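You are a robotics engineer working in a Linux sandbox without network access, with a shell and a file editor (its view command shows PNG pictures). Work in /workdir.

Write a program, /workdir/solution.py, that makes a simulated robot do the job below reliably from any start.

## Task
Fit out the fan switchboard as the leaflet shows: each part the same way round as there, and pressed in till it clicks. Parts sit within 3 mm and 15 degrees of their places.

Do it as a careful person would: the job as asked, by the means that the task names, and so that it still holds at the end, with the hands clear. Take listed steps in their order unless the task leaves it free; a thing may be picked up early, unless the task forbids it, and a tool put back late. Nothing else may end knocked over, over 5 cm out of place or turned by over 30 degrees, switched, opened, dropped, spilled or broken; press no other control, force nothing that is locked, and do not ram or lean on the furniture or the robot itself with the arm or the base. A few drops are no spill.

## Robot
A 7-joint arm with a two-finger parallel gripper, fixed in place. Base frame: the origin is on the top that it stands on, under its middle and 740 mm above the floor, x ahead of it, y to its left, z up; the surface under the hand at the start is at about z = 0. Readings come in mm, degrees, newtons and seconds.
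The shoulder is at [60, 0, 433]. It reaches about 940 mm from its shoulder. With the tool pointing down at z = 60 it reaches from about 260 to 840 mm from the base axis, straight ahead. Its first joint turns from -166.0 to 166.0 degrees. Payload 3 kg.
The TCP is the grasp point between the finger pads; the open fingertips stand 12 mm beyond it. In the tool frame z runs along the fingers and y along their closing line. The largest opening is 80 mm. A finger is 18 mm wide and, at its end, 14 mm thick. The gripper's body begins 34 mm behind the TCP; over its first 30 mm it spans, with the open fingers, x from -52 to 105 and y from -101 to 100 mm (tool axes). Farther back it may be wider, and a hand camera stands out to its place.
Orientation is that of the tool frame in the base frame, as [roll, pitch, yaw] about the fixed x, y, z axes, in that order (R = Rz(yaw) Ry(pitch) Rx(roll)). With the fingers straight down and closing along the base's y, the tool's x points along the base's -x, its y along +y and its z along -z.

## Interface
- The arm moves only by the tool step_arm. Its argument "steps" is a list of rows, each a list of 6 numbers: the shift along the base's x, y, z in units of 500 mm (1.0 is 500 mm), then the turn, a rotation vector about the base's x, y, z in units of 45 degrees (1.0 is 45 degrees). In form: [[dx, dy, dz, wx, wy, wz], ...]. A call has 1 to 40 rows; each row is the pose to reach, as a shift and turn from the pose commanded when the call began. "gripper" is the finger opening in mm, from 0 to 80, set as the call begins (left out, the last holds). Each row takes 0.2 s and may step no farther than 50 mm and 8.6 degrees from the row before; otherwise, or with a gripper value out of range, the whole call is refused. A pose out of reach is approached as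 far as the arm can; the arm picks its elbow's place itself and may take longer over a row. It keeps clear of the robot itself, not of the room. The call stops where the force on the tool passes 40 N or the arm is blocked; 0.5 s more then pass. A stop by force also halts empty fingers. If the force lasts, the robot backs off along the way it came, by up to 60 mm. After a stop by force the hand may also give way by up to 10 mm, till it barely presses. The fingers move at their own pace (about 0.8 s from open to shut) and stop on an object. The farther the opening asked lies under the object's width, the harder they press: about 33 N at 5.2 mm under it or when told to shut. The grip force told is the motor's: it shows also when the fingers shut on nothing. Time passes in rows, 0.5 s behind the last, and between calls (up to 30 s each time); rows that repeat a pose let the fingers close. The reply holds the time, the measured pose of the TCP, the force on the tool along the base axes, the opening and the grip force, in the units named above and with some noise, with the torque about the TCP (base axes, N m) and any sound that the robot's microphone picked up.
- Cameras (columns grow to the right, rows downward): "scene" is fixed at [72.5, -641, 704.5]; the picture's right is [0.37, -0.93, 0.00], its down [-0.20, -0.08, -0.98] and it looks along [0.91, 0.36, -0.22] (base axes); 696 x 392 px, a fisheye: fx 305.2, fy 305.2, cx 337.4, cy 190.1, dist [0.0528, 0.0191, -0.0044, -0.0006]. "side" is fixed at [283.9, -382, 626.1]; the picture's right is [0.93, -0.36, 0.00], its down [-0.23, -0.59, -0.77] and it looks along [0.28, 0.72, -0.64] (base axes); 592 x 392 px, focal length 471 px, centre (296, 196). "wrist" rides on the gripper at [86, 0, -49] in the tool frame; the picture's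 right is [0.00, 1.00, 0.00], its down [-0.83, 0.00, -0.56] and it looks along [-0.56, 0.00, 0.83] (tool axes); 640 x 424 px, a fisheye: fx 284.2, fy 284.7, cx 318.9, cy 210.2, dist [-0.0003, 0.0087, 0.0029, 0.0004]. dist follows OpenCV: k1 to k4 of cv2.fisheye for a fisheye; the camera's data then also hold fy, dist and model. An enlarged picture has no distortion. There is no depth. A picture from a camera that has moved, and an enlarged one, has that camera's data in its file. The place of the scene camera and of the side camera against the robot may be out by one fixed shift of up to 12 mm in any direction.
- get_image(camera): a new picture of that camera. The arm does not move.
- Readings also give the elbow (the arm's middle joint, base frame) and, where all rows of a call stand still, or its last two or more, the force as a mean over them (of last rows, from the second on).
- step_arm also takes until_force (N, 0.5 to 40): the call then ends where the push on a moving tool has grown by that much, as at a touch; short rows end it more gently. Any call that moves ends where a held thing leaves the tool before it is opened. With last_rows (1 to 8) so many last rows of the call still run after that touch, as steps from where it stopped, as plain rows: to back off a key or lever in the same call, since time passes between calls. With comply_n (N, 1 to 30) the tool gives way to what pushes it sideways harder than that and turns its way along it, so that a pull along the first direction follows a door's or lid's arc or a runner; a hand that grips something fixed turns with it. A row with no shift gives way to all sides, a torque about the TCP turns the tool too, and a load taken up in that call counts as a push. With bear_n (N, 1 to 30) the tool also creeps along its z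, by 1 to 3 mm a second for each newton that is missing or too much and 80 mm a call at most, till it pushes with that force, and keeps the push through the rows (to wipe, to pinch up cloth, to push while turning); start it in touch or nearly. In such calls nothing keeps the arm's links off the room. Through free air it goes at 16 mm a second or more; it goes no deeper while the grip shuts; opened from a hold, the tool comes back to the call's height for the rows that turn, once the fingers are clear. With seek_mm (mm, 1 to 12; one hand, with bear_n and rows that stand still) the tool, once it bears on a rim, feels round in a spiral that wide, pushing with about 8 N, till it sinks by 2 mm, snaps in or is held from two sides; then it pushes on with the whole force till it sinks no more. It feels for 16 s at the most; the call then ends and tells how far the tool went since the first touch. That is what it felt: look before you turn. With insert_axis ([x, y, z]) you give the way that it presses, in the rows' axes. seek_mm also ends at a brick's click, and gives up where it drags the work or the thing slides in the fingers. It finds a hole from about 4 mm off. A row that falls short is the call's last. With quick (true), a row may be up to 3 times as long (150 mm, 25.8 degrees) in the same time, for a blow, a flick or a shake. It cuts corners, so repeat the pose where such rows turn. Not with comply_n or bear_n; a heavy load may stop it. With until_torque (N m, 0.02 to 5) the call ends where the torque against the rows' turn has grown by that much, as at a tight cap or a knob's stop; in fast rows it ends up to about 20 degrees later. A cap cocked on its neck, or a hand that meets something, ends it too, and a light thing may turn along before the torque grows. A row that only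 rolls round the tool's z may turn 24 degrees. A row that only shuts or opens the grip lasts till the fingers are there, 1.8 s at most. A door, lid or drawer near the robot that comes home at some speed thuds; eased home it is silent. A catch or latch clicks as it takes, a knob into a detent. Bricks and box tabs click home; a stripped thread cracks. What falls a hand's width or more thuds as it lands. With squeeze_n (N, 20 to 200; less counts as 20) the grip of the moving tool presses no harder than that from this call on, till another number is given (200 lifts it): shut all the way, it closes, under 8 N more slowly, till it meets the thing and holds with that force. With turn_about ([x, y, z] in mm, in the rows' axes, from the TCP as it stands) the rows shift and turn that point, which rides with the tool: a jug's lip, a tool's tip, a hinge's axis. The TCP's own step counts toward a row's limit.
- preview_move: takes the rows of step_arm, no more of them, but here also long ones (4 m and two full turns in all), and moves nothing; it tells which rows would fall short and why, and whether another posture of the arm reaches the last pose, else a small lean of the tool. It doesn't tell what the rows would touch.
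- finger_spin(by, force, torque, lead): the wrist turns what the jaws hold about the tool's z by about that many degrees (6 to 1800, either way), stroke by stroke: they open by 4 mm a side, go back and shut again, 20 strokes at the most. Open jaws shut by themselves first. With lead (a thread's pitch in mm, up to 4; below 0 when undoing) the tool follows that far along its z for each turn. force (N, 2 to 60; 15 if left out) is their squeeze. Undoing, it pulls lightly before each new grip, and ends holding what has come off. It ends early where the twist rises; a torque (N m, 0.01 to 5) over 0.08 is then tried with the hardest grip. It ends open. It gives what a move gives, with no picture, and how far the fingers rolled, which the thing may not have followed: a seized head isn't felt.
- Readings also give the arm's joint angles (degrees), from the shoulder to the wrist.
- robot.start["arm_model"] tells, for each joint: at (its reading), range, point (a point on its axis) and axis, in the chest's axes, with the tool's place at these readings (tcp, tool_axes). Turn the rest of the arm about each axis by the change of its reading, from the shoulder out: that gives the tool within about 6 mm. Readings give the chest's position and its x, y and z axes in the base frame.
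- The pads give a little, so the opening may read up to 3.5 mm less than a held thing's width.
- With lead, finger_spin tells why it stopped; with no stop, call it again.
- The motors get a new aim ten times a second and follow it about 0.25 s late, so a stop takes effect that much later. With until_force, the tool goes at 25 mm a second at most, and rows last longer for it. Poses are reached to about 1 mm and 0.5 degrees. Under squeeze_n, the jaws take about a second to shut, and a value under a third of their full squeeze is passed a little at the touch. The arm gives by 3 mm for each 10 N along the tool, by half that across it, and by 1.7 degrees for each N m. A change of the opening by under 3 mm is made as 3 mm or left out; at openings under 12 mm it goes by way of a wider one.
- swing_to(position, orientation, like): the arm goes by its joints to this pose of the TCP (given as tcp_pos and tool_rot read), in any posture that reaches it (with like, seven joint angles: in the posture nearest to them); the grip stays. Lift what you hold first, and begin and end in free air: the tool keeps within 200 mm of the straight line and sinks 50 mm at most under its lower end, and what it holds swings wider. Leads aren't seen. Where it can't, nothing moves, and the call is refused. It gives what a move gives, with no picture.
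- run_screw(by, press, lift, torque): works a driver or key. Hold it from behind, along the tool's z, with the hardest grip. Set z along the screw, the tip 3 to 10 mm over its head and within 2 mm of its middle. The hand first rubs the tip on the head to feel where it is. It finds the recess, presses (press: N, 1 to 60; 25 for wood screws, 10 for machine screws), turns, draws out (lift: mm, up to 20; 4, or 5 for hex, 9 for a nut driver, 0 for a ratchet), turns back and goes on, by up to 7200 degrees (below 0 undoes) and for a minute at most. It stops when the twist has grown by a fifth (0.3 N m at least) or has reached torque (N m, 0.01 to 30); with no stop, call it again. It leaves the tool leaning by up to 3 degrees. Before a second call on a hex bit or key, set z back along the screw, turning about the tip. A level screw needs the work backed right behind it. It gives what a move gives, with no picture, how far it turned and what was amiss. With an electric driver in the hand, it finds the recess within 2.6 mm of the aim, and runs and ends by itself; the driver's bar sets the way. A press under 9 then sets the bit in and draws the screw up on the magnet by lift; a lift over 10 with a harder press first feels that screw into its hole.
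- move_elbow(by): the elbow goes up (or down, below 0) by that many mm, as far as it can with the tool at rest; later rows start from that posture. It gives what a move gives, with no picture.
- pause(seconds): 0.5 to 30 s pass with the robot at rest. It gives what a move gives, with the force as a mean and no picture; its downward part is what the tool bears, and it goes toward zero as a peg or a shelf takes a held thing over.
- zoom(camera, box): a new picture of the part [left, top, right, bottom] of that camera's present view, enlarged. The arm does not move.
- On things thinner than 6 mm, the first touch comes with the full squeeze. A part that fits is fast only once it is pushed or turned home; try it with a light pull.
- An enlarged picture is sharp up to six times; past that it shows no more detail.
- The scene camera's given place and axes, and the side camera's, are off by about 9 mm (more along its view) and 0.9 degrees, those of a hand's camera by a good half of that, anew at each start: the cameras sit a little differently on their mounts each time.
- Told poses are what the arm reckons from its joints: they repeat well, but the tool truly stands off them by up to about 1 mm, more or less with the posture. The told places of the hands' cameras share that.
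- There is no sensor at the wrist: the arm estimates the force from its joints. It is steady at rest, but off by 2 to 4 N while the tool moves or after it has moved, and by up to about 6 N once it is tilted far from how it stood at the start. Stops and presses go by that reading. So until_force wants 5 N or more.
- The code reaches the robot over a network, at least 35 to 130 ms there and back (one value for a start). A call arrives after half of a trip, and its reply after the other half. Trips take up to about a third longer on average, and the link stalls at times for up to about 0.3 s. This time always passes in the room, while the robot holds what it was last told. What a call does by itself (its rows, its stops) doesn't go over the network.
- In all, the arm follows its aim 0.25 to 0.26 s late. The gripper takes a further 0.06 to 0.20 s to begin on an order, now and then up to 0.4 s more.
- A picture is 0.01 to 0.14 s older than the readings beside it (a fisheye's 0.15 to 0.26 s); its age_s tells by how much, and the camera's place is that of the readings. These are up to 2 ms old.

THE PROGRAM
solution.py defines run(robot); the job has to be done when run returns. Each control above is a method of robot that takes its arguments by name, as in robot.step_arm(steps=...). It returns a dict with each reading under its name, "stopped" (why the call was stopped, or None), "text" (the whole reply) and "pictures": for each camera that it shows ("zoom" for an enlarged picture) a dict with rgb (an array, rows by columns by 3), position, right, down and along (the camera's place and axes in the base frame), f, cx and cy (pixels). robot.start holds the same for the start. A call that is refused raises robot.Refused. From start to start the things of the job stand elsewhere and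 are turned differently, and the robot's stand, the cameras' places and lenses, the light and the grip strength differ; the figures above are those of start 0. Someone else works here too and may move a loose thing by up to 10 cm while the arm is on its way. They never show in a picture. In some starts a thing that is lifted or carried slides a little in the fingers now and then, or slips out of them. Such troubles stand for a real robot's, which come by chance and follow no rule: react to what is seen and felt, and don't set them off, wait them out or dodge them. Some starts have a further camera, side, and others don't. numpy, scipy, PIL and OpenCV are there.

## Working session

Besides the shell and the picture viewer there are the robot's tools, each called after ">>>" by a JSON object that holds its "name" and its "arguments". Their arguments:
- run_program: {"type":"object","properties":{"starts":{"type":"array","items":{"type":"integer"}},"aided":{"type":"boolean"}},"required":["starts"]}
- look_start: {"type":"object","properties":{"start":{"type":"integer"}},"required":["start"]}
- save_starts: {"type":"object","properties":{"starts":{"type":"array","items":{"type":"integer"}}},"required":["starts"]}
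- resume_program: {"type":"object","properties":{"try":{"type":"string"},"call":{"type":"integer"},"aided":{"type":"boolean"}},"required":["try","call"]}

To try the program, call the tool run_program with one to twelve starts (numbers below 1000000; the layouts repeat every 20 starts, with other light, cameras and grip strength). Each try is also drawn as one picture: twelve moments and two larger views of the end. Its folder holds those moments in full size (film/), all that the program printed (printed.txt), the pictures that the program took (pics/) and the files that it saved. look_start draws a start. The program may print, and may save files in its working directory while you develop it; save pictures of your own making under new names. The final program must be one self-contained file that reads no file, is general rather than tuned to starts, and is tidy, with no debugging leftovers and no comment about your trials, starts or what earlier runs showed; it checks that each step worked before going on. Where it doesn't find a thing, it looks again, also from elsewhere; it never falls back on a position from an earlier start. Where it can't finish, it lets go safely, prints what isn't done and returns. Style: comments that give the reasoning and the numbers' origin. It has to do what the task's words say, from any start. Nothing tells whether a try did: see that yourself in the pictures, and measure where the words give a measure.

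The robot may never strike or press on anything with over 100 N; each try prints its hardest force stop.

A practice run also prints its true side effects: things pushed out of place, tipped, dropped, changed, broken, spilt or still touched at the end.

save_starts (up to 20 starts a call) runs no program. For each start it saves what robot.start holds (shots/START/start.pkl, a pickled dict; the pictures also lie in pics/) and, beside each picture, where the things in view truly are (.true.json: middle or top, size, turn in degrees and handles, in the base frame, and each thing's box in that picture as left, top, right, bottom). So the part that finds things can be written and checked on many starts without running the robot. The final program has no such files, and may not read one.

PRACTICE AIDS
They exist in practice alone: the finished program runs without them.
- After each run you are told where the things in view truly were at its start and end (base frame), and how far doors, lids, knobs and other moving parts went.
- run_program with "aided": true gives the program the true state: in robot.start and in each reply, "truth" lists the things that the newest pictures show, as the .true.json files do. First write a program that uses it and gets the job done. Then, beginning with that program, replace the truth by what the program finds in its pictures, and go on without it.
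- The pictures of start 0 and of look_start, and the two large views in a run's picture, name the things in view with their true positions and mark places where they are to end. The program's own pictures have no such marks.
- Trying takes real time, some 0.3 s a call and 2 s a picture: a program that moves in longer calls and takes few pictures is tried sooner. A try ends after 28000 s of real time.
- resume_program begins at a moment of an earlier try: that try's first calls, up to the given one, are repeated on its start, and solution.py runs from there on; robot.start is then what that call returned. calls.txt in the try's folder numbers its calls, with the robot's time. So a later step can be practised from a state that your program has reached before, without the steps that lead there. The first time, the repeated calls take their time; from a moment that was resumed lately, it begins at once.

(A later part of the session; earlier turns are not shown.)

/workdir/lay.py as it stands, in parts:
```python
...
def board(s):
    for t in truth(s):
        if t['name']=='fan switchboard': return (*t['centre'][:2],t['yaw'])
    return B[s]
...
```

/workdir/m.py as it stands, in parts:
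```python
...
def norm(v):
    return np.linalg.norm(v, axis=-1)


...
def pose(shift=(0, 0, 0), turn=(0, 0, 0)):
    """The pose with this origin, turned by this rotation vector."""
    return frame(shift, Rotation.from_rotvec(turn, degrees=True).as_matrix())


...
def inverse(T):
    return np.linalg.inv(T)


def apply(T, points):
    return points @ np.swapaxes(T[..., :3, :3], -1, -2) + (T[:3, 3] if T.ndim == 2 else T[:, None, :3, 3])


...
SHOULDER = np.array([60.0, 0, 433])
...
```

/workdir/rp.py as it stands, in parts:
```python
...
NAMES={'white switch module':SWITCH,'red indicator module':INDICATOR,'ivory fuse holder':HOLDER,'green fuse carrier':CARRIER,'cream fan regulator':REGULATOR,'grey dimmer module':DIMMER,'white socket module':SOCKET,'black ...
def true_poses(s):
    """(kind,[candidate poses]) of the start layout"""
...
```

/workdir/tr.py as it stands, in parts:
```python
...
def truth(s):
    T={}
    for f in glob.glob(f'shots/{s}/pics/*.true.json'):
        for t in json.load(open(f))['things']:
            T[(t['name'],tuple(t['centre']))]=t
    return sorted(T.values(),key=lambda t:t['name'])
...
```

```bash
cd /workdir; cat src/s4_arm.py src/s5_bench.py
```

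```text
# ---------------------------------------------------------------- the arm
# Link lengths and joint ranges are those of robot.start["arm_model"], the ranges less 2 degrees.

SHOULDER = np.array([60.0, 0, 433])
UPPER_ARM, FOREARM, ELBOW_JOG, WRIST_JOG, HAND_LENGTH = 316, 384, 82.5, 88, 207
JOINT_RANGES = np.array([(-164, 164), (-99, 99), (-164, 164), (6, 174), (-164, 164), (-33, 179), (-209, 119)])
STRAIGHT_DOWN = pose(turn=180 * Y)


def polar(tool):
    """A tool pose as the arm sees it: bearing, reach, height, lean (two numbers) and roll.

    Roll is 0 with the camera toward the robot and runs with the last joint, so it is cut where
    that joint's range has its gap. Blending these numbers never winds the wrist into its stop.
    """
    offset = tool[:3, 3] - SHOULDER
    axes = pose(turn=-bearing(offset) * Z) @ tool
    lean = tipping(-Z, axes[:3, 2])
    x = (pose(turn=-lean) @ axes)[:3, 0]
    roll = wrap(np.degrees(np.arctan2(x[1], -x[0])) + 45) - 45
    return np.array([bearing(offset), norm(offset[:2]), tool[2, 3], lean[0], lean[1], roll])


def from_polar(numbers):
    around, reach, height, lean_x, lean_y, roll = numbers
    return (pose((*SHOULDER[:2], 0), around * Z) @ pose((reach, 0, height), (lean_x, lean_y, 0))
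            @ STRAIGHT_DOWN @ pose(turn=roll * Z))


def swung(v, axis, angle):
    cos, sin = np.cos(angle)[..., None], np.sin(angle)[..., None]
    return v * cos + np.cross(axis, v) * sin + axis * dot(axis, v)[..., None] * (1 - cos)


def angle_about(a, b, axis):
    return np.arctan2(dot(np.cross(a, b), axis), dot(a, b))


def postures(tools):
    """For each tool pose the easiest joint angles, their strain (inf: out of reach) and points in the links.

    With the last joint set, the other six follow in closed form. Strain grows as the elbow leaves
    the upright plane, the forearm twists or a joint nears its stop; the robot's own choice of
    posture follows the unstrained ones.
    """
    rolls = np.array([polar(tool)[5] for tool in tools])
    q7 = np.radians(rolls[:, None] + np.repeat(np.arange(-90, 91, 2.5), 2))
    branch = np.resize([1, -1], q7.shape[1])
    x, y, z, tcp = (tools[:, None, :3, k] for k in range(4))
    jog = y * np.sin(q7)[..., None] - x * np.cos(q7)[..., None]
    wrist = tcp - HAND_LENGTH * z - WRIST_JOG * jog
    span, line = norm(wrist - SHOULDER), unit(wrist - SHOULDER)
    upper, fore = np.hypot(UPPER_ARM, ELBOW_JOG), np.hypot(FOREARM, ELBOW_JOG)
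    upper_skew, fore_skew = np.arctan2(ELBOW_JOG, UPPER_ARM), np.arctan2(ELBOW_JOG, FOREARM)
    with np.errstate(invalid='ignore', divide='ignore'):
        q4 = np.arccos((span ** 2 - upper ** 2 - fore ** 2) / (2 * upper * fore)) + upper_skew + fore_skew
        splay = np.arccos((span ** 2 + fore ** 2 - upper ** 2) / (2 * span * fore)) + fore_skew
        ahead, aside = dot(z, line), dot(jog, line)
        q6 = np.arctan2(aside, ahead) + branch * np.arccos(np.cos(splay) / np.hypot(ahead, aside))
        q6 = (q6 + np.pi / 2) % (2 * np.pi) - np.pi / 2
        fore_axis = z * np.cos(q6)[..., None] + jog * np.sin(q6)[..., None]
        elbow_axis = unit(np.cross(line, fore_axis))
        upper_axis = swung(fore_axis, elbow_axis, -q4)
        sign = np.sign(dot(np.cross(Z, upper_axis), elbow_axis))
        q1 = np.arctan2(sign * upper_axis[..., 1], sign * upper_axis[..., 0])
        q2 = sign * np.arccos(upper_axis[..., 2].clip(-1, 1))
        q3 = angle_about(heading(np.degrees(q1) + 90), elbow_axis, upper_axis)
        q5 = angle_about(elbow_axis, np.cross(jog, z), fore_axis)
        joints = np.degrees(np.stack([q1, q2, q3, q4, q5, q6, q7], -1))
        margin = np.minimum(joints - JOINT_RANGES[:, 0], JOINT_RANGES[:, 1] - joints)
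        strain = (joints[..., 2] / 40) ** 2 + (joints[..., 4] / 70) ** 2 + ((15 - margin).clip(0) ** 2).sum(-1) / 100
        strain = np.where((margin.min(-1) > 0) & (strain < 6), strain, np.inf)
    best = np.arange(len(tools)), strain.argmin(1)
    wrist, jog, fore_axis = wrist[best], jog[best], np.nan_to_num(fore_axis[best])
    links = [wrist + WRIST_JOG * jog] + [wrist - way * fore_axis for way in (0, 90, 180, 270, 360)]
    return joints[best], strain[best], np.stack(links, 1)


def between(start, goal, step, turn=7.0):
    """Poses on the straight way to the goal, at most `step` mm and `turn` degrees apart."""
    shift, rotation = difference(start, goal)
    count = int(max(norm(shift) / step, norm(rotation) / turn)) + 1
    return [frame(start[:3, 3] + shift * s, pose(turn=rotation * s)[:3, :3] @ start[:3, :3])
            for s in np.arange(1, count + 1) / count]


class Arm:
    """The robot's controls, in terms of poses."""

    def __init__(self, robot):
        self.robot, self.reading = robot, robot.start
        self.lens = robot.start['pictures']['wrist']
        self.camera = inverse(self.tool) @ camera_pose(self.lens)
        self.mount = np.eye(4)

    @property
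    def tool(self):
        axes = Rotation.from_euler('xyz', self.reading['tool_rot'], degrees=True).as_matrix()
        return frame(self.reading['tcp_pos'], axes)

    @property
    def opening(self):
        return self.reading['width']

    def rows(self, poses):
        tool, rows, last = self.tool, [], np.zeros(3)
        for T in poses:
            shift, turn = difference(tool, T)
            # Past half a turn the rotation vector must grow on rather than flip.
            last = min(turn, turn - 360 * unit(turn), key=lambda option: norm(option - last))
            rows.append(np.r_[shift / 500, last / 45].round(6).tolist())
        return rows

    def step(self, poses, **options):
        self.reading = self.robot.step_arm(steps=self.rows(poses), **options)
        return self.reading['stopped']

    def wait(self, rows=2, **options):
        return self.step([self.tool] * rows, **options)

    def move(self, waypoints, step=35, **options):
        """Go through the waypoints and come to rest, so that a picture may follow."""
        poses = [self.tool]
        for waypoint in waypoints:
            poses += between(poses[-1], waypoint, step)
        poses = poses[1:] + poses[-1:]
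        while poses:
            # A call takes 40 rows, and its rotation vectors must stay well under half a turn.
            count = 1 + len(list(itertools.takewhile(lambda T: norm(difference(self.tool, T)[1]) < 110, poses[:39])))
            stopped = self.step(poses[:count], **options)
            if stopped:
                raise Setback(f'the arm was stopped: {stopped}')
            poses = poses[count:]
        shift, turn = difference(self.tool, waypoints[-1])
        if norm(shift) > 15 or norm(turn) > 4:
            raise Setback('the arm fell short of its goal')

    def reaches(self, waypoints):
        """Whether the robot itself expects to follow these waypoints from where it stands."""
        spaced = waypoints[::-1][::len(waypoints) // 40 + 1][::-1]
        try:
            return 'fall short' not in self.robot.preview_move(steps=self.rows(spaced))['text']
        except self.robot.Refused:
            return False

    def look(self, spot=None, radius=None):
        """The wrist camera's whole picture, or an enlarged one of what lies within `radius` of the spot."""
        if spot is None:
            picture = self.robot.get_image(camera='wrist')['pictures']['wrist']
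        else:
            local = apply(inverse(self.tool @ self.mount @ self.camera), spot)
            size = np.array(self.lens['rgb'].shape[1::-1])
            half = int(np.clip(self.lens['f'] * radius / norm(local), 40, 190))
            middle = pixels(self.lens, local).clip(half, size - half).astype(int)
            box = [*(middle - half).tolist(), *(middle + half).tolist()]
            picture = self.robot.zoom(camera='wrist', box=box)['pictures']['zoom']
        return View(picture, self.tool, self.opening, self.mount)


# ---------------------------------------------------------------- the bench

def skin(solids, spacing):
    """Points that cover the solids' surfaces, corners included."""
    points = []
    for face in (face for solid in solids for face in solid.faces):
        for a, b in zip(face[1:], face[2:]):
            count = int(2 * max(norm(a - face[0]), norm(b - face[0])) / spacing) + 1
            shares = np.array([(i, j) for i in range(count + 1) for j in range(count + 1 - i)]) / count
            points.append(face[0] + shares @ np.array([a - face[0], b - face[0]]))
    points = np.vstack(points)
    thinned = np.unique(np.floor(points / spacing), axis=0, return_index=True)[1]
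    return np.vstack([points[thinned]] + [solid.corners for solid in solids])


FINGER_SKIN = skin(hand_solids(0)[1:2], 6)
BODY_SKIN = np.vstack([skin(HAND_BODY[:3], 10), skin(HAND_BODY[3:], 25)])
LINK_SKIN = 65 * unit([p for p in itertools.product((-1, 0, 1), (-1, 0, 1), (-1, 0)) if any(p)])

MAP_CELL, MAP_COUNT = 2, 1100
MAP_GRID = level_grid(np.zeros(3), MAP_COUNT, MAP_CELL).astype(np.float32)


def cells(points):
    index = (points[..., :2] / MAP_CELL + MAP_COUNT // 2 + 0.5).astype(int).clip(0, MAP_COUNT - 1)
    return index[..., 1], index[..., 0]


def stamp(relief, points):
    """Raise the relief under the points' hull to their top."""
    rows, columns = cells(points)
    window = relief[rows.min():rows.max() + 1, columns.min():columns.max() + 1]
    hull = cv2.convexHull(np.c_[columns - columns.min(), rows - rows.min()].astype(np.int32))
    np.maximum(window, cv2.fillConvexPoly(np.zeros_like(window), hull, float(points[:, 2].max())), out=window)


def widened(relief, margin):
    size = 2 * round(margin / MAP_CELL) + 1
    return cv2.dilate(relief, cv2.getStructuringElement(cv2.MORPH_ELLIPSE, (size, size)))


def headroom(relief, points):
    return (points[..., 2] - relief[cells(points)]).min(-1)


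def hand_room(relief, tools, openings):
    """The least height of the hand over the relief at each pose, less a margin of 3 for its body."""
    finger = FINGER_SKIN + np.reshape(openings, (-1, 1, 1)) / 2 * Y
    fingers = np.concatenate([finger, finger * (1, -1, 1)], 1)
    return np.minimum(headroom(relief, apply(tools, fingers)), headroom(relief, apply(tools, BODY_SKIN)) - 3)


def arm_strain(relief, tools):
    """The strain of each pose; inf where it is out of reach or a link would touch something."""
    _, strain, links = postures(tools)
    room = headroom(relief, (links[:, :, None] + LINK_SKIN).reshape(len(tools), -1, 3))
    return np.where(room > 10, strain, np.inf)


class Piece:
    """One part, and where it was last seen or put."""

    def __init__(self, kind, T):
        self.kind, self.pose = kind, T
        self.shifts = 0  # how often it was moved only to get a better hold of it
        self.failed = []  # tool poses at which taking it went wrong

    @property
    def corners(self):
        return apply(self.pose, self.kind.corners)

    @property
    def middle(self):
        return apply(self.pose, self.kind.middle)

    @property
    def upright(self):
        return self.pose[2, 2] > 0.97


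class Bench:
    """What is known of the table and of the things on it."""

    def __init__(self):
        self.board = self.leaflet = None
        self.loose, self.fitted = [], {}
        self.bare = np.zeros((MAP_COUNT, MAP_COUNT), bool)
        self.clutter = np.zeros_like(self.bare)
        # Till the leaflet is found, anything may be as tall as that.
        self.fixed = np.full(self.bare.shape, LEAFLET_HEIGHT, np.float32)

    def furnish(self, board, leaflet):
        self.board, self.leaflet = board, leaflet
        x, y, _ = np.moveaxis((MAP_GRID - leaflet[:3, 3]) @ leaflet[:3, :3], -1, 0)
        wedge = (y * LEAFLET_HEIGHT / LEAFLET_DEPTH).clip(0, LEAFLET_HEIGHT) * (abs(x) < LEAFLET_WIDTH / 2 + 8)
        # Beyond the job's share of the bench stand the walls, behind and to the left,
        # and to the right another job with a leaflet of its own.
        x, y, _ = np.moveaxis((MAP_GRID - board[:3, 3]) @ board[:3, :3], -1, 0)
        walls = 2000 * ((y > 390) | (x < -590))
        neighbour = np.maximum(120 * (x > 560), (1.4 * (y - 160)).clip(0, LEAFLET_HEIGHT) * (x > 470))
        self.fixed = np.maximum.reduce([wedge, walls, neighbour]).astype(np.float32)
        for solid, T in self.furniture():
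            if solid is not LEAFLET:
                stamp(self.fixed, apply(T, solid.corners))

    def furniture(self):
        return ([(solid, self.board) for solid in (BOX, *CLEATS)] + [(LEAFLET, self.leaflet)]
                + [(solid, np.eye(4)) for solid in STAND])

    def pieces(self, without=None):
        return [piece for piece in (*self.loose, *self.fitted.values()) if piece is not without]

    def blockers(self, near, without=None):
        """The other parts that may hide something near this spot, each solid with its pose."""
        return [(solid, piece.pose) for piece in self.pieces(without) if norm(piece.middle - near) < 130
                for solid in piece.kind.solids]

    def relief(self, without=None):
        """A map of heights. Things that are not recognised count as 50 mm tall."""
        relief = np.maximum(self.fixed, 50 * self.clutter, dtype=np.float32)
        for piece in self.pieces(without):
            for solid in piece.kind.solids:
                stamp(relief, apply(piece.pose, solid.corners))
        return relief

    def floor(self, spot):
        """The point under this spot on which a part would rest: on the board, or else on the table."""
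        x, y, _ = apply(inverse(self.board), spot)
        return np.array([spot[0], spot[1], BOARD_TOP if abs(x) < 110 and abs(y) < 80 else 0.0])

    def scan(self, view, spot):
        """Bring the loose parts, the bare table and the clutter round the spot up to date."""
        furniture = self.furniture()
        for piece in list(self.loose):
            blockers = furniture + self.blockers(piece.middle, piece)
            if view.sees(piece.corners, blockers).mean() > 0.9 and piece.middle[2] < BOARD_TOP:
                if Patch(view, piece.middle, 1.25, blockers).slide(piece.kind.solids, piece.pose, 3)[1] < 0.4:
                    self.loose.remove(piece)

        grid = level_grid(spot * (1, 1, 0) + 8 * Z, 240, MAP_CELL)
        known = [(solid, piece.pose) for piece in self.pieces() for solid in piece.kind.solids[:2]]
        seen = view.sees(grid, furniture + known, 4)
        table = seen & (misfit(view.shades(grid), 'table') < 0.5)
        odd = ndimage.binary_opening(seen & ~table, np.ones((4, 4)))
        x, y, _ = np.moveaxis(apply(inverse(self.board), grid), -1, 0)
        todo = odd & (x > -560) & (x < 480) & (y > -365) & (y < 360)
        wanted = [kind for step, (kind, _, _) in enumerate(STEPS) if step not in self.fitted]
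        while todo.any():
            thickness = ndimage.distance_transform_edt(np.pad(todo, 1))[1:-1, 1:-1] * MAP_CELL
            if thickness.max() < 6:
                break
            seed = grid[np.unravel_index(thickness.argmax(), thickness.shape)] * (1, 1, 0)
            found = locate(view, dict.fromkeys(wanted), seed, 22, furniture + self.blockers(seed))
            if found:
                self.loose.append(Piece(*found))
                todo &= view.sees(grid, [(solid, found[1]) for solid in found[0].solids[:2]], 5)
            todo &= norm((grid - seed)[..., :2]) > (6 if found else thickness.max() + 12)

        self.bare[cells(grid[table])], self.clutter[cells(grid[table])] = True, False
        self.bare[cells(grid[odd])], self.clutter[cells(grid[odd])] = False, True
        # What the pictures showed of a known part is no clutter, and the table goes on under it.
        for piece in self.loose:
            around = level_grid(piece.middle, 60, MAP_CELL)
            around = around[norm(around - piece.middle) < piece.kind.radius + 22]
            self.bare[cells(around)], self.clutter[cells(around)] = True, False

    def free_spots(self, piece, count=10):
        """Places on the table to put the piece down for a while, with a cost for each: roomy, near, easy to reach."""
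        free = ndimage.binary_closing(self.bare[::4, ::4], iterations=2) & (widened(self.relief(piece), 4)[::4, ::4] == 0)
        room, points = ndimage.distance_transform_edt(free) * 4 * MAP_CELL, MAP_GRID[::4, ::4].astype(float)
        reach = norm((points - SHOULDER)[..., :2])
        cost = (((110 - room).clip(0) / 40) ** 2 + ((abs(reach - 510) - 60).clip(0) / 90) ** 2
                + norm(points - piece.middle) / 400 + norm(points - self.board[:3, 3]) / 600)
        cost[room < piece.kind.radius + 25] = np.inf
        spots = []
        while len(spots) < count and np.isfinite(cost.min()):
            best = np.unravel_index(cost.argmin(), cost.shape)
            spots.append((points[best], cost[best]))
            cost[norm(points - points[best]) < 60] = np.inf
        return spots


def routes(relief, start, goal, opening, load=None):
    """Free ways from start to goal, the lowest first: straight up, across at one height, straight down.

    `relief` is already widened by the margin to keep. `load` holds points of a carried part in the tool's frame.
    """
    a, b = polar(start), polar(goal)
    travel = abs(b - a) * (np.radians(max(a[1], b[1])), 1, 0, 0, 0, 0)
    count = int(max(norm(travel) / 30, (abs(b - a)[[0, 3, 4, 5]].sum()) / 8)) + 1
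    shares = np.linspace(0, 1, count + 1)
    for lift, bulge in itertools.product((0, 15, 30, 50, 80, 120, 170, 230, 300), (0, -90, 90)):
        numbers = a + (b - a) * shares[:, None]
        numbers[:, 1] += bulge * np.sin(np.pi * shares)
        numbers[:, 2] = max(a[2], b[2]) + lift
        tools = np.array([from_polar(row) for row in numbers])
        room = hand_room(relief, tools, opening).min()
        if load is not None:
            room = min(room, headroom(relief, apply(tools, load)).min())
        if room > 12 and np.isfinite(arm_strain(relief, tools)).all():
            # A repeated pose lets the lagging arm reach each corner instead of cutting it.
            yield [tools[0], *tools, tools[-1], goal]
```

```bash
cd /workdir; cat src/s6_plan.py src/s7_job.py dev_tail.py ed.py rp.py build.sh
```

```text
# ---------------------------------------------------------------- planning a hold

PLAY, TIGHT_PLAY = 14, 8  # how much wider than the part the fingers open
TIP_CLEARANCE = 2         # of the fingertips over the table or the board
HOVER = 45                # height over a hold from which the camera checks the part
FINGER_CORNERS = hand_solids(0)[0].corners * (1, 0, 1)


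class Hold:
    """A way to take a piece: the tool's pose, the width between the pads, and how awkward it is."""

    def __init__(self, piece, tool, width, cost):
        self.tool, self.width, self.cost = tool, width, cost
        self.opening = min(width + PLAY, FULL_OPENING)
        self.held = inverse(tool) @ piece.pose  # the part in the tool's frame


class Move:
    """Taking a piece with a hold and bringing it to `goal`: its seat, or a spot on the table."""

    def __init__(self, purpose, hold, goal, cost):
        self.purpose, self.hold, self.goal, self.cost = purpose, hold, goal, cost


def hold_on(piece, closing, tilt, next_floor=None):
    """Close along this level direction, leaning by `tilt` about it, on the part's outermost points.

    The hand is drawn back till its fingertips clear the table, and also `next_floor`: the plane
    (downward normal, height), in the part's frame, on which the part is to be put.
    """
    corners, line = piece.corners, heading(closing)
    along = corners @ line
    middle = (corners[along > along.max() - 1.5].mean(0) + corners[along < along.min() + 1.5].mean(0)) / 2
    middle += line * ((along.max() + along.min()) / 2 - middle @ line)
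    tool = pose(middle, (closing - 90) * Z) @ STRAIGHT_DOWN @ pose(turn=tilt * Y) @ pose(-PAD_MIDDLE * Z)
    floors = [(Z, corners[:, 2].min())]
    if next_floor:
        up = piece.pose[:3, :3] @ -next_floor[0]
        floors.append((up, up @ piece.pose[:3, 3] + next_floor[1]))
    for up, level in floors:
        tool = pose(up * max(0, level + TIP_CLEARANCE - (apply(tool, FINGER_CORNERS) @ up).min())) @ tool
    return tool, np.ptp(along)


class Planner:
    """Chooses the next move for one piece among the things as they stand now."""

    def __init__(self, bench, piece):
        self.bench, self.piece = bench, piece
        relief = bench.relief(piece)
        self.near, self.wide = widened(relief, 2), widened(relief, 8)
        self.spots = bench.free_spots(piece)

    def rate(self, tools, openings):
        """The cost of standing at each pose: inf where the hand does not fit or reach, more where it is tight."""
        cost = np.full(len(tools), np.inf)
        fits = hand_room(self.near, tools, openings) > 1
        if fits.any():
            tight = hand_room(self.wide, tools[fits], np.broadcast_to(openings, len(tools))[fits]) < 1
            cost[fits] = arm_strain(self.near, tools[fits]) + tight
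        return cost

    def holds(self, piece, closings, tilts, next_floor=None):
        """The feasible holds, the best first. `closings` pairs each closing direction with a cost."""
        holds = [Hold(piece, *hold_on(piece, closing, tilt, next_floor), cost + (tilt / 60) ** 2)
                 for closing, cost in closings for tilt in tilts]
        holds = [hold for hold in holds if hold.width + TIGHT_PLAY < FULL_OPENING]
        if not holds:
            return []
        tools = np.array([hold.tool for hold in holds])
        roomy = self.rate(tools, [hold.opening for hold in holds])
        narrow = self.rate(tools, [hold.width + TIGHT_PLAY for hold in holds]) + 1.5
        for hold, with_play, without in zip(holds, roomy, narrow):
            if without < with_play:
                hold.opening = hold.width + TIGHT_PLAY
            hold.cost += min(with_play, without)
            hold.cost += 2 * sum(norm(shift) < 15 and norm(turn) < 14
                                 for shift, turn in (difference(tool, hold.tool) for tool in piece.failed))
        return sorted((hold for hold in holds if np.isfinite(hold.cost)), key=lambda hold: hold.cost)

    def best_goals(self, purpose, hold, goals, costs):
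        """Moves that bring the hold to each goal that the hand can get at, the best first."""
        costs = hold.cost + costs + self.rate(np.array(goals) @ inverse(hold.held), hold.width + TIGHT_PLAY + 2)
        return [Move(purpose, hold, goals[k], costs[k]) for k in np.argsort(costs) if np.isfinite(costs[k])]

    def table_goals(self, down, step=30):
        goals = [(self.piece.kind.resting(down, spot, bearing(spot - SHOULDER) + yaw), cost)
                 for spot, cost in self.spots for yaw in range(0, 360, step)]
        return [goal for goal, _ in goals], np.array([cost for _, cost in goals])

    def fittings(self, piece, seat):
        """From above onto an upright part, and straight down into the seat."""
        if not piece.upright:
            return []
        kind, ahead = piece.kind, bearing(piece.pose[:3, 1])
        closings = ([(ahead + turn, 0) for turn in range(0, 360, 30)] if kind.round else
                    [(ahead, 0), (ahead + 180, 0), (ahead + 90, 2), (ahead - 90, 2)])
        goals = [seat @ pose(turn=turn * Z) for turn in ([0] if kind.marks else kind.turns[::10 if kind.round else 1])]
        # The camera sees the seat best, and the wrist is easiest, with little roll.
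        return [move for hold in self.holds(piece, closings, [0], (-Z, kind.skirt))
                for move in self.best_goals('fit', hold, goals, np.array(
                    [abs(polar(goal @ inverse(hold.held))[5]) / 300 for goal in goals]))[:1]]

    def turning_holds(self, piece):
        """Holds that can tip the part a quarter turn toward upright, each with the way it then rests.

        The hand leans one way to take the part and the other way to put it down. It can lean about
        50 degrees with the camera on top and 35 with the camera below, just enough for that.
        """
        kind, axes = piece.kind, piece.pose[:3, :3]
        if piece.upright:
            return []
        down = -axes[2]
        if down[2] < 0.5:
            rests = [-Z]
        elif kind.round:
            rests = [heading(way) for way in (0, 90, 180, 270)]
        else:
            rests = [kind.downs[1], kind.downs[1] * (-1, 1, 1)]
        found = []
        for rest in rests:
            hinge = bearing(axes @ np.cross(down, rest))
            tilts = [tilt for tilt in np.arange(-55, 56, 2.5) if abs(tilt) > norm(tipping(down, rest)) - 65]
            for hold in self.holds(piece, [(hinge, 0), (hinge + 180, 0)], tilts, (rest, -(kind.corners @ rest).max())):
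                options = []
                # Let go with a slight lean, the part drops onto its foot by itself: it topples only past 20 degrees.
                for lean in (0, 4, 8):
                    released = pose(turn=lean * unit(tipping(rest, down)))[:3, :3] @ rest
                    tool = kind.resting(released, np.zeros(3), 0) @ inverse(hold.held)
                    spare = min(apply(T, BODY_SKIN)[:, 2].min() for T in (tool, hold.tool))
                    if spare > 4.5 and apply(tool, FINGER_CORNERS)[:, 2].min() > 1:
                        cost = lean / 6 + (12 - spare).clip(0) / 5 + (norm(tipping(tool[:3, 2], -Z)) / 60) ** 2
                        options.append((cost, lean, released))
                if options:
                    cost, _, released = min(options)
                    hold.cost += cost
                    found.append((hold, released))
        return sorted(found, key=lambda entry: entry[0].cost)

    def turnings(self):
        return [move for hold, down in self.turning_holds(self.piece)[:8] if self.spots
                for move in self.best_goals('turn', hold, *self.table_goals(down))[:2]]

    def shifts(self, seat):
        """Carry the part, lying as it does, to a spot where the next move is easy.

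        Any hold will do, even a slanting one across its corners where the arm barely reaches.
        """
        piece = self.piece
        level = [(bearing(piece.pose[:3, k]), cost) for k, cost in enumerate((0.3, 0, 1.2)) if abs(piece.pose[2, k]) < 0.3]
        square = [(way + half, cost) for way, cost in level for half in HALF_TURNS]
        if piece.kind.round and abs(piece.pose[2, 2]) > 0.9:
            square = [(way, 0) for way in range(0, 360, 20)]
        slanting = [(way + off, cost + 1.5 + abs(off) / 15) for way, cost in square[:4]
                    for off in (-45, -30, -20, -10, 10, 20, 30)]
        holds = self.holds(piece, square, range(-50, 51, 5))
        if not holds or holds[0].cost > 2.5:
            holds = sorted(holds + self.holds(piece, slanting, range(-45, 46, 3)), key=lambda hold: hold.cost)
        if not holds or not self.spots:
            return []
        goals, costs = self.table_goals(-piece.pose[2, :3])
        moves = sorted((move for hold in holds[:4] for move in self.best_goals('shift', hold, goals, costs)[:10]),
                       key=lambda move: move.cost)
        outlook = {}
        for move in moves:
            if id(move.goal) not in outlook:
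                there = Piece(piece.kind, move.goal)
                following = (self.fittings(there, seat) if there.upright else [hold for hold, _ in self.turning_holds(there)])
                outlook[id(move.goal)] = min([option.cost for option in following] + [6])
            move.cost += 1.5 + 2 * piece.shifts + outlook[id(move.goal)]
        return moves

    def moves(self, seat):
        """All moves that bring the piece nearer to its seat, the best first."""
        moves = self.fittings(self.piece, seat) + self.turnings()
        if min([move.cost for move in moves] + [np.inf]) > (2.5 if self.piece.upright else 5):
            moves += self.shifts(seat)
        return sorted(moves, key=lambda move: move.cost)


# ---------------------------------------------------------------- the job

class Job:
    def __init__(self, robot):
        self.arm, self.bench = Arm(robot), Bench()

    def travel(self, goal, load=None, then=(), without=None, **options):
        """Go to the goal by a free route, if the robot can also go on from there through `then`."""
        opening = max(self.arm.opening, options.get('gripper', 0))
        relief = widened(self.bench.relief(without), 12)
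        for route in itertools.islice(routes(relief, self.arm.tool, goal, opening, load), 2):
            if self.arm.reaches([*route, *then]):
                self.arm.move(route, **options)
                return True
        return False

    def face(self, spot, distance, side=None):
        """Aim the camera at a spot from this distance; if a side is given, looking about that way.

        With the fingers straight down the camera looks 34 degrees off the vertical, clear of the lamps' glare.
        """
        relief = widened(self.bench.relief(), 12)
        sides = np.arange(0, 360, 15)
        tools = np.array([pose(turn=way * Z) @ STRAIGHT_DOWN for way in sides])
        aim = apply(self.arm.camera, distance * Z)
        tools[:, :3, 3] = spot - tools[:, :3, :3] @ aim
        sight = apply(tools, aim + np.linspace(0.25, 1, 20)[:, None] * (self.arm.camera[:3, 3] - aim))
        cost = arm_strain(relief, tools) + 5 * (headroom(relief, sight) < 0)
        cost[hand_room(relief, tools, FULL_OPENING) < 20] = np.inf
        if side is None:
            cost += [abs(polar(tool)[5] - polar(self.arm.tool)[5]) / 200 + abs(polar(tool)[5]) / 200 for tool in tools]
        else:
            cost += (wrap(sides - side) / 30) ** 2
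        return any(self.travel(tools[k], gripper=FULL_OPENING) for k in np.argsort(cost)[:4] if np.isfinite(cost[k]))

    def find_board(self):
        """Look round from well above everything till the board and the leaflet behind it are in view."""
        arm = self.arm
        start = polar(arm.tool)[0]
        for around, reach in itertools.product((start, 0, 45, -45, 90, -90, 135, -135), (420,)):
            if not self.travel(from_polar((around, reach, 380, 0, 0, 0)), gripper=FULL_OPENING):
                continue
            for guess in board_guesses(arm.look()):
                view = arm.look(apply(guess, BOARD_TOP * Z), 180)
                board, support = fit_board(view, guess)
                print('board', board[:3, 3].round(1), round(support, 2))
                if support > 0.75:
                    return view, pose((*board[:2, 3], 0), bearing(board[:3, 0]) * Z)
        raise Setback('the board is nowhere to be seen')

    def survey(self):
        arm, bench = self.arm, self.bench
        view, board = self.find_board()
        views, top = [view], apply(board, BOARD_TOP * Z)
        facing, leaflet = bearing(board[:3, 1]), None
        for side in (facing, facing + 40, facing - 40):
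            if self.face(apply(board, 100 * Y), 500, side):
                views.append(arm.look(top, 170))
                board, arm.mount = calibrate(views, board, arm.mount)
                leaflet = find_leaflet(arm.look(), board)
                if leaflet is not None:
                    break
        if leaflet is None:
            raise Setback('the leaflet is nowhere to be seen')
        bench.furnish(board, leaflet)
        print('leaflet', (inverse(board) @ leaflet)[:2, 3].round(), round(bearing((inverse(board) @ leaflet)[:3, 0]), 1))
        for side in (facing - 90, facing, facing + 90):
            if self.face(top, 230, side):
                views.append(arm.look(top, 150))
                board, arm.mount = calibrate(views, board, arm.mount)
                print('cal', board[:2, 3].round(2), round(bearing(board[:3, 0]), 2), arm.mount[:3, 3].round(2), turn_of(arm.mount).round(2))
        bench.furnish(board, leaflet)
        for x, y in [(-310, 130), (-310, -130), (-40, -190), (250, -130), (260, 130), (0, 130)]:
            spot = apply(board, np.array([x, y, 0]))
            spot = SHOULDER * (1, 1, 0) + unit((spot - SHOULDER) * (1, 1, 0)) * max(norm((spot - SHOULDER)[:2]), 250)
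            if self.face(spot, 380):
                arm.look(spot, 170)
            else:
                print('no view', x, y)


def run(robot):
    Job(robot).survey()


# ---- development only: record all calls for replay
import pickle as _pickle, time as _time, traceback as _tb
_run = run


class _Recorder:
    def __init__(self, robot):
        self.r, self.Refused, self.start = robot, robot.Refused, robot.start
        self.f = open('calls.pkl', 'wb'); self.n = 0
        self.dump('start', {}, robot.start)

    def dump(self, name, kw, reply):
        if isinstance(reply, dict):
            reply = dict(reply)
            reply['pictures'] = {k: dict(p, rgb=cv2.imencode('.png', p['rgb'])[1]) for k, p in (reply.get('pictures') or {}).items() if k in ('wrist', 'zoom')}
        _pickle.dump((name, kw, reply), self.f); self.f.flush()

    def __getattr__(self, name):
        def call(**kw):
            self.n += 1
            try:
                reply = getattr(self.r, name)(**kw)
            except self.Refused as e:
                self.dump(name, kw, str(e)); print('   REFUSED', name, e); raise
            self.dump(name, kw, reply)
            if name == 'preview_move' and 'fall short' in reply['text']:
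                print('   PREVIEW', self.n, reply['text'][:260].replace('\n', ' '))
            if reply.get('stopped') or 'heard' in reply['text']:
                print('   call', self.n, 't', reply.get('clock'), reply.get('tcp_pos'), reply.get('wrist_force'), 'w', reply.get('width'),
                      '|'.join(l[:110] for l in reply['text'].split('\n') if l.startswith(('heard', 'stopped', 'the tool'))))
            return reply
        return call


def run(robot):
    t = _time.process_time(); r = _Recorder(robot)
    try:
        _run(r)
    except Exception:
        print(_tb.format_exc())
    print('calls', r.n, 'cpu', round(_time.process_time() - t))
def sub(f,a,b,n=1):
    f=f if '/' in f else __import__('glob').glob(f'src/{f}*')[0]
    s=open(f).read(); assert a in s,(f,a); assert n==0 or s.count(a)==1,('not unique',a); open(f,'w').write(s.replace(a,b))
def between(f,a,b,new):
    f=f if '/' in f else __import__('glob').glob(f'src/{f}*')[0]
    s=open(f).read(); i=s.index(a); j=s.index(b,i) if b else len(s); open(f,'w').write(s[:i]+new+s[j:])
"""Replay helpers."""
import pickle,cv2,numpy as np,glob
import m
from m import *
def calls(d):
    if not d.startswith('runs'): d=glob.glob(f'runs/{d}')[0]
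    out=[]
    with open(d+'/calls.pkl','rb') as f:
        while True:
            try: out.append(pickle.load(f))
            except (EOFError,pickle.UnpicklingError): break
    return out
def decoded(r):
    r=dict(r); r['pictures']={k:dict(p,rgb=cv2.imdecode(p['rgb'],1)) for k,p in r['pictures'].items()}; return r
def toolof(r): return frame(r['tcp_pos'],Rotation.from_euler('xyz',r['tool_rot'],degrees=True).as_matrix())
def views(d,mount=np.eye(4),only=None):
    V={}
    for n,(name,kw,r) in enumerate(calls(d)):
        if isinstance(r,str): continue
        if 'tcp_pos' in r: last=r
        if name in('zoom','get_image') and (only is None or n in only):
            V[n]=View(list(decoded(r)['pictures'].values())[0],toolof(last),last['width'],mount)
    return V
class End(BaseException): pass
class Replay:
    class Refused(Exception): pass
    def __init__(s,d,stop=10**9): s.c=calls(d); s.n=0; s.start=decoded(s.c[0][2]); s.stop=stop
    def __getattr__(s,name):
        def call(**kw):
            s.n+=1
            if s.n>=len(s.c) or s.n>s.stop: raise End()
            nm,k,r=s.c[s.n]
            if nm!=name: print('DIVERGED at',s.n,nm,name); raise End()
            if isinstance(r,str): raise s.Refused(r)
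            return decoded(r)
        return call
def draw(v,items,gain=1.3):
    im=(255*(v.picture['rgb'][:,:,::-1]/255.)**(1/gain)).astype(np.uint8).copy()
    for solids,T,*bl in items:
        P,N=v.outline(solids,T,bl[0] if bl else ())
        if len(P)<2: continue
        fine=max(.35,1.2*v.pixel_size(P.mean(0))); ok=abs(nearest_edges(v,P,N,2*fine))<fine
        for u,o in zip(v.pixels(P),ok): cv2.circle(im,(int(u[0]*16),int(u[1]*16)),20,(0,255,255) if o else (0,0,255),-1,cv2.LINE_AA,4)
    return im
def tile(ims,n,out='v/a.png',s=1):
    ims=[cv2.resize(i,(640,640)) if i.shape[:2]!=ims[0].shape[:2] else i for i in ims]
    ims=[cv2.copyMakeBorder(i,0,640-i.shape[0],0,640-i.shape[1],0) for i in ims]
    while len(ims)%n: ims.append(np.zeros_like(ims[0]))
    M=np.vstack([np.hstack(ims[i:i+n]) for i in range(0,len(ims),n)])
    cv2.imwrite(out,cv2.resize(M,None,fx=s,fy=s,interpolation=cv2.INTER_AREA))
np.set_printoptions(suppress=True,precision=2,linewidth=170)
NAMES={'white switch module':SWITCH,'red indicator module':INDICATOR,'ivory fuse holder':HOLDER,'green fuse carrier':CARRIER,'cream fan regulator':REGULATOR,'grey dimmer module':DIMMER,'white socket module':SOCKET,'black dimmer knob':BLACK_KNOB,'blue regulator knob':BLUE_KNOB}
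def true_poses(s):
    """(kind,[candidate poses]) of the start layout"""
    import tr
    out=[]
    for t in tr.truth(s%20):
        if t['name'] in NAMES:
            k=NAMES[t['name']]; h=k.corners[:,2].max(); c=[]
            for f in ((0,180) if t['tilt'] else (0,)):
                for g in ((0,180) if t['tilt'] and k is SWITCH else (0,)):
                    c.append(pose(t['centre'],(t['yaw']+f)*Z)@pose(turn=t['tilt']*Y)@pose((0,0,-h/2),g*Z))
            out.append((k,c))
    return out
#!/bin/bash
cd /workdir; cat src/s*.py > m.py; cat m.py dev_tail.py > solution.py; python -m pyflakes m.py 2>/dev/null; python -c "import time;t=time.time();import m;print('import',round(time.time()-t,1))"
```

View /workdir/start0/pics/000_side.png

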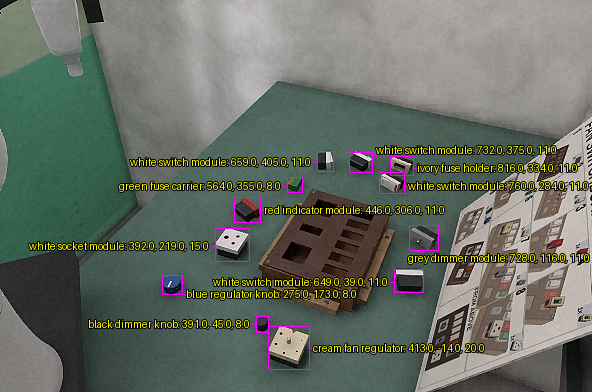

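```bash
cd /workdir; cat t_scan.py t_plan.py tr.py lay.py; ls runs runs/009_start0 runs/009_start0/pics v | head -120; cat runs/009_start0/printed.txt; cat runs/009_start0/calls.txt | cut -c1-150 | head -60
```

```text
from rp import *; import time,sys,lay
def check(bench,s):
    tp=true_poses(s); used=set(); bad=[]
    for k,c in tp:
        mid=apply(c[0],np.array([0,0,k.corners[:,2].max()/2]))
        near=[p for p in bench.loose if norm(apply(p.pose,np.array([0,0,p.kind.corners[:,2].max()/2]))-mid)<15]
        if not near: bad.append(f'MISSING {k.name} {mid.round()}'); continue
        for p in near:
            used.add(p); e=apply(p.pose,np.array([0,0,k.corners[:,2].max()/2]))-mid
            a=min(norm(difference(p.pose,T@pose(turn=t*Z))[1]) for T in c for t in k.turns)
            if p.kind is not k or norm(e)>2.5 or a>4: bad.append(f'{k.name} as {p.kind.name} {e.round(1)} {a:.0f}deg')
    bad+=[f'EXTRA {p.kind.name} {p.middle.round()}' for p in bench.loose if p not in used]
    return bad
if __name__=='__main__':
  for s,M,Lf in ((0,pose((4.4,2,.7),(.18,.29,-.41)),(0,204,0)),(3,pose((-2.94,3.22,5.75),(.37,-.27,-.48)),(48,189,-4)),(4,pose((5.73,-.88,-16.4),(.19,-.05,-.2)),(-12,191,-2))):
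    x,y,a=lay.board(s); B=pose((x,y,0),a*Z); b=Bench(); b.furnish(B,B@pose((*Lf[:2],0),Lf[2]*Z)); t=time.time()
    for n,v in list(views(f'009_start{s}',M).items())[-6:]:
        b.scan(v,v.eye-v.pose[:3,2]*v.eye[2]/v.pose[2,2])
    print(s,len(b.loose),check(b,s),round(time.time()-t,1))
    R=b.relief(); im=np.dstack([(R/100*255).clip(0,255),b.bare*90,b.clutter*255]).astype(np.uint8)[::-1]
    cv2.imwrite(f'v/map{s}.png',im[80:1020,430:1070])
  cv2.imwrite('v/a.png',np.hstack([cv2.imread(f'v/map{s}.png') for s in (0,3,4)]))
from rp import *; import sys,lay,tr,time,copy
LEAF={0:(0,204,0),3:(48,189,-4),4:(-12,191,-2),6:(35,177+20,3),12:(105,196,0),14:(16,190,0),19:(32,207,0)}
def world(s):
    x,y,a=lay.board(s); B=pose((x,y,0),a*Z); lt=[t for t in tr.truth(s) if t['name']=='leaflet']
    L=pose((*lt[0]['centre'][:2],0),lt[0]['yaw']*Z)@pose((0,-96.5,0)) if lt else B@pose((*LEAF.get(s,(0,200,0))[:2],0),LEAF.get(s,(0,200,0))[2]*Z)
    b=Bench(); b.furnish(B,L); x,y,_=np.moveaxis(apply(inverse(B),MAP_GRID),-1,0)
    b.bare=(x>-480)&(x<410)&(y>-340)&(y<300)
    for k,c in true_poses(s):
        T=c[0]; b.loose.append(Piece(k,k.resting(-T[2,:3] if abs(T[2,2])>.9 else k.downs[1],apply(T,k.middle)*(1,1,0),0)))
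        p=b.loose[-1]; p.pose=pose(p.middle*(1,1,0),(bearing(T[:3,1])-bearing(p.pose[:3,1]))*Z)@pose(-p.middle*(1,1,0))@p.pose
    return b
def desc(mv):
    a,g=polar(mv.hold.tool),polar(mv.goal@inverse(mv.hold.held))
    return f"{mv.purpose}({mv.cost:.1f} w{mv.hold.width:.0f}+{mv.hold.opening-mv.hold.width:.0f} r{a[1]:.0f} t{norm(a[3:5]):.0f}>r{g[1]:.0f} t{norm(g[3:5]):.0f})"
if __name__=='__main__':
  for s in map(int,sys.argv[1:]):
    b=world(s); t=time.time(); out=[]; tot=0
    for i,(k,place,_) in enumerate(STEPS):
        seat=b.board@pose(place); p=min((p for p in b.loose if p.kind is k),key=lambda p:norm(p.middle-SHOULDER)); line=[]
        for n in range(6):
            mv=Planner(b,p).moves(seat)
            if not mv: line.append('STUCK'); break
            mv=mv[0]; line.append(desc(mv)); tot+=1
            if mv.purpose=='fit': break
            p.shifts+=mv.purpose=='shift'; p.pose=mv.goal
            if mv.purpose=='turn': p.pose=pose(p.pose[:3,3])@pose(turn=tipping(p.pose[:3,2],Z))@pose(-p.pose[:3,3])@p.pose; p.pose=raised(p.pose,-p.corners[:,2].min())
        b.loose.remove(p); p.pose=seat; b.fitted[i]=p
        out.append(f"  {k.name[:12]:12} "+' '.join(line))
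    print('start',s,'moves',tot,round(time.time()-t),'s'); print('\n'.join(out))
import json,glob,numpy as np
def truth(s):
    T={}
    for f in glob.glob(f'shots/{s}/pics/*.true.json'):
        for t in json.load(open(f))['things']:
            T[(t['name'],tuple(t['centre']))]=t
    return sorted(T.values(),key=lambda t:t['name'])
if __name__=='__main__':
  names={}
  for s in range(20):
    T=truth(s)
    print('==',s,len(T), ' | '.join(f"{''.join(w[:3] for w in t['name'].split()[:2])} {t['centre'][0]:.0f},{t['centre'][1]:.0f},{t['centre'][2]:.0f} y{t['yaw']:.0f} t{t.get('tilt')}" for t in T))
    for t in T: names.setdefault(t['name'],set()).add((tuple(t['size']),t.get('tilt'),tuple(t['foot_top_z']),tuple(k for k in t if k not in('name','centre','size','yaw','tilt','foot_top_z','box'))))
  for n in names: print(n,names[n])
from tr import *; import cv2
from geo import *
B={0:(554,153,-135),2:(483,153,-135),7:(518,189,-135),11:(483,153,-135),18:(350,-283,180)}
L={}
def board(s):
    for t in truth(s):
        if t['name']=='fan switchboard': return (*t['centre'][:2],t['yaw'])
    return B[s]
if __name__=='__main__':
  im=np.full((900,1600,3),255,np.uint8); f=lambda p:(int(800+p[0]),int(450-p[1]))
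  cv2.rectangle(im,f((-110,80)),f((110,-80)),(0,60,120),2)
  for s in range(20):
    if s in (2,7,11,18): continue
    x,y,a=board(s); a=np.radians(a); R=np.array([[np.cos(a),np.sin(a)],[-np.sin(a),np.cos(a)]])
    q=R@(-np.array([x,y])); cv2.circle(im,f(q),12,(255,0,0),2); cv2.putText(im,str(s),f(q+[12,s%3*12-10]),0,.4,(255,0,0))
    for t in truth(s):
        q=R@(np.array(t['centre'][:2])-[x,y])
        if t['name']=='leaflet': cv2.rectangle(im,f(q+[-210,96]),f(q+[210,-96]),(150,150,150),1)
        elif t['name']!='fan switchboard': cv2.circle(im,f(q),8 if 'tray' not in t['name'] else 50,(0,0,255) if t['tilt'] else (0,150,0),1)
  cv2.imwrite('v/a.png',grid(im,1,50,(0,0,0)))
  ims=[]
  for s,c in ((17,'side'),(15,'side'),(3,'side'),(4,'wrist')):
    x,y,a=board(s); ims.append(grid(ortho(load(f'shots/{s}/start.pkl')['pictures'][c],(x,y),a,0,2000,1100,.45),.45,100))
  tile(ims,2,'v/b.png',1,1.3)
runs:
002_start1
003_start8
004_start0
005_start5
006_start8
007_start5
008_start16
009_start0
009_start3
009_start4

runs/009_start0:
calls.pkl
calls.txt
film
film.png
pics
printed.txt
solution.py

runs/009_start0/pics:
000_scene.json
000_scene.png
000_side.json
000_side.png
000_wrist.json
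000_wrist.png
004_wrist.json
004_wrist.png
005_zoom.json
005_zoom.png
010_zoom.json
010_zoom.png
011_wrist.json
011_wrist.png
023_zoom.json
023_zoom.png
027_zoom.json
027_zoom.png
031_zoom.json
031_zoom.png
034_zoom.json
034_zoom.png
038_zoom.json
038_zoom.png
043_zoom.json
043_zoom.png
047_zoom.json
047_zoom.png
051_zoom.json
051_zoom.png

v:
a.png
b.png
map0.png
map3.png
map4.png
sheet_scene0.png
sheet_scene1.png
sheet_side0.png
sheet_side1.png
sheet_wrist0.png
sheet_wrist1.png
board [5.559e+02 1.558e+02 3.000e-01] 0.96
leaflet [  0. 204.] -0.0
   PREVIEW 10 would fall short: row 27, 28, 29, 30, 31, 32, 33, 34, 35, 36, 37, 38, 39 (row 27: joint 2, 7 at its end (1 is at the shoulder); short by 1.0 mm and 77.0 degrees; another posture of the arm reaches the last pose)
   PREVIEW 11 would fall short: row 27, 28, 29, 30, 31, 32, 33, 34, 35, 36, 37, 38, 39 (row 27: joint 2, 7 at its end (1 is at the shoulder); short by 2.0 mm and 73.0 degrees; another posture of the arm reaches the last pose)
   PREVIEW 12 would fall short: row 14, 15, 16, 17, 18 (row 14: joint 7 at its end (1 is at the shoulder); short by 1.0 mm and 66.0 degrees; another posture of the arm reaches the last pose)
   PREVIEW 13 would fall short: row 14, 15, 16, 17, 18 (row 14: joint 2, 7 at its end (1 is at the shoulder); short by 4.0 mm and 60.0 degrees; another posture of the arm reaches the last pose)
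   PREVIEW 14 would fall short: row 27, 28, 29, 30, 31, 32, 33, 34, 35, 36, 37 (row 27: joint 2, 7 at its end (1 is at the shoulder); short by 1.0 mm and 77.0 degrees; another posture of the arm reaches the last pose)
   PREVIEW 15 would fall short: row 27, 28, 29, 30, 31, 32, 33, 34, 35, 36, 37 (row 27: joint 2, 7 at its end (1 is at the shoulder); short by 2.0 mm and 72.0 degrees; another posture of the arm reaches the last pose)
   PREVIEW 16 would fall short: row 14, 15, 16, 17, 18 (row 14: joint 2, 7 at its end (1 is at the shoulder); short by 1.0 mm and 66.0 degrees; another posture of the arm reaches the last pose)
   PREVIEW 17 would fall short: row 14, 15, 16, 17, 18 (row 14: joint 2, 7 at its end (1 is at the shoulder); short by 3.0 mm and 60.0 degrees; another posture of the arm reaches the last pose)
cal [552.2  148.13] -135.99 [ 3.36 -3.34  0.76] [-0.17  0.25  0.54]
cal [555.  152.5] -134.94 [4.43 1.96 0.68] [ 0.18  0.29 -0.41]
calls 42 cpu 7
1 0.1 s preview_move
2 5.5 s step_arm
3 5.6 s get_image
4 5.8 s zoom
5 6.4 s preview_move
6 13.0 s step_arm
7 14.2 s step_arm
8 14.3 s zoom
9 15.3 s get_image
10 16.3 s preview_move
11 16.4 s preview_move
12 16.5 s preview_move
13 16.6 s preview_move
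14 16.7 s preview_move
15 16.8 s preview_move
16 16.9 s preview_move
17 17.0 s preview_move
18 17.1 s preview_move
19 20.1 s step_arm
20 20.2 s zoom
21 21.7 s preview_move
22 26.1 s step_arm
23 26.2 s zoom
24 28.2 s preview_move
25 32.0 s step_arm
26 32.1 s zoom
27 32.3 s preview_move
28 35.5 s step_arm
29 35.6 s zoom
30 35.8 s preview_move
31 39.4 s step_arm
32 39.4 s zoom
33 39.6 s preview_move
34 45.0 s step_arm
35 46.4 s step_arm
36 46.5 s zoom
37 46.7 s preview_move
38 50.7 s step_arm
39 50.8 s zoom
40 51.0 s preview_move
41 56.5 s step_arm
42 56.6 s zoom
```

```bash
cd /workdir; python lay.py; python - <<'E'
from rp import *
import lay,tr
for s in range(20):
    x,y,a=lay.board(s); B=pose((x,y,0),a*Z); P=np.array([apply(inverse(B),c[0][:3,3]) for k,c in true_poses(s)]); 
    R=[norm((c[0][:3,3]-SHOULDER)[:2]) for k,c in true_poses(s)]
    print(s,(x,y,a),len(P),'x',P[:,0].min().round(),P[:,0].max().round(),'y',P[:,1].min().round(),P[:,1].max().round(),'reach',round(min(R)),round(max(R)),'robot',apply(inverse(B),np.zeros(3))[:2].round(),[ (t['name'],apply(inverse(B),np.array(t['centre']))[:2].round()) for t in tr.truth(s) if t['name'] not in NAMES and t['name'] not in('leaflet','fan switchboard')])
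E
```

```text
0 (554, 153, -135) 12 x -299.0 218.0 y -211.0 142.0 reach 276 812 robot [ 500. -284.] []
1 (518.0, 189.0, -135.0) 12 x -315.0 222.0 y -182.0 158.0 reach 283 832 robot [ 500. -233.] []
2 (483, 153, -135) 12 x -364.0 323.0 y -204.0 128.0 reach 169 827 robot [ 450. -233.] []
3 (283.0, 450.0, -90.0) 12 x -337.0 359.0 y -216.0 189.0 reach 147 814 robot [ 450. -283.] []
4 (283.0, -350.0, -90.0) 12 x -354.0 336.0 y -246.0 177.0 reach 186 795 robot [-350. -283.] [('red scrap tray', array([465., -30.]))]
5 (483.0, 153.0, -135.0) 12 x -368.0 356.0 y -192.0 158.0 reach 131 804 robot [ 450. -233.] []
6 (518.0, 118.0, -135.0) 12 x -233.0 212.0 y -213.0 151.0 reach 286 713 robot [ 450. -283.] []
7 (518, 189, -135) 12 x -349.0 304.0 y -248.0 146.0 reach 242 849 robot [ 500. -233.] []
8 (350.0, -283.0, 180.0) 12 x -338.0 342.0 y -129.0 160.0 reach 231 746 robot [ 350. -283.] []
9 (448.0, 118.0, -135.0) 12 x -361.0 322.0 y -200.0 245.0 reach 198 732 robot [ 400. -233.] []
10 (448.0, 47.0, -135.0) 12 x -439.0 364.0 y -226.0 148.0 reach 236 806 robot [ 350. -284.] []
11 (483, 153, -135) 12 x -417.0 370.0 y -225.0 140.0 reach 153 842 robot [ 450. -233.] []
12 (450.0, -233.0, 180.0) 12 x -354.0 327.0 y -182.0 175.0 reach 244 791 robot [ 450. -233.] []
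13 (483.0, 83.0, -135.0) 12 x -318.0 269.0 y -228.0 223.0 reach 167 783 robot [ 400. -283.] []
14 (448.0, 47.0, -135.0) 12 x -358.0 188.0 y -180.0 158.0 reach 204 710 robot [ 350. -284.] []
15 (448.0, 47.0, -135.0) 12 x -367.0 354.0 y -228.0 204.0 reach 167 740 robot [ 350. -284.] [('red scrap tray', array([465., -30.]))]
16 (448.0, 118.0, -135.0) 12 x -335.0 330.0 y -198.0 226.0 reach 181 747 robot [ 400. -233.] []
17 (233.0, 450.0, -90.0) 12 x -311.0 325.0 y -189.0 207.0 reach 288 804 robot [ 450. -233.] []
18 (350, -283, 180) 12 x -324.0 337.0 y -186.0 197.0 reach 188 751 robot [ 350. -283.] []
19 (448.0, 118.0, -135.0) 12 x -410.0 215.0 y -130.0 170.0 reach 239 792 robot [ 400. -233.] []
```

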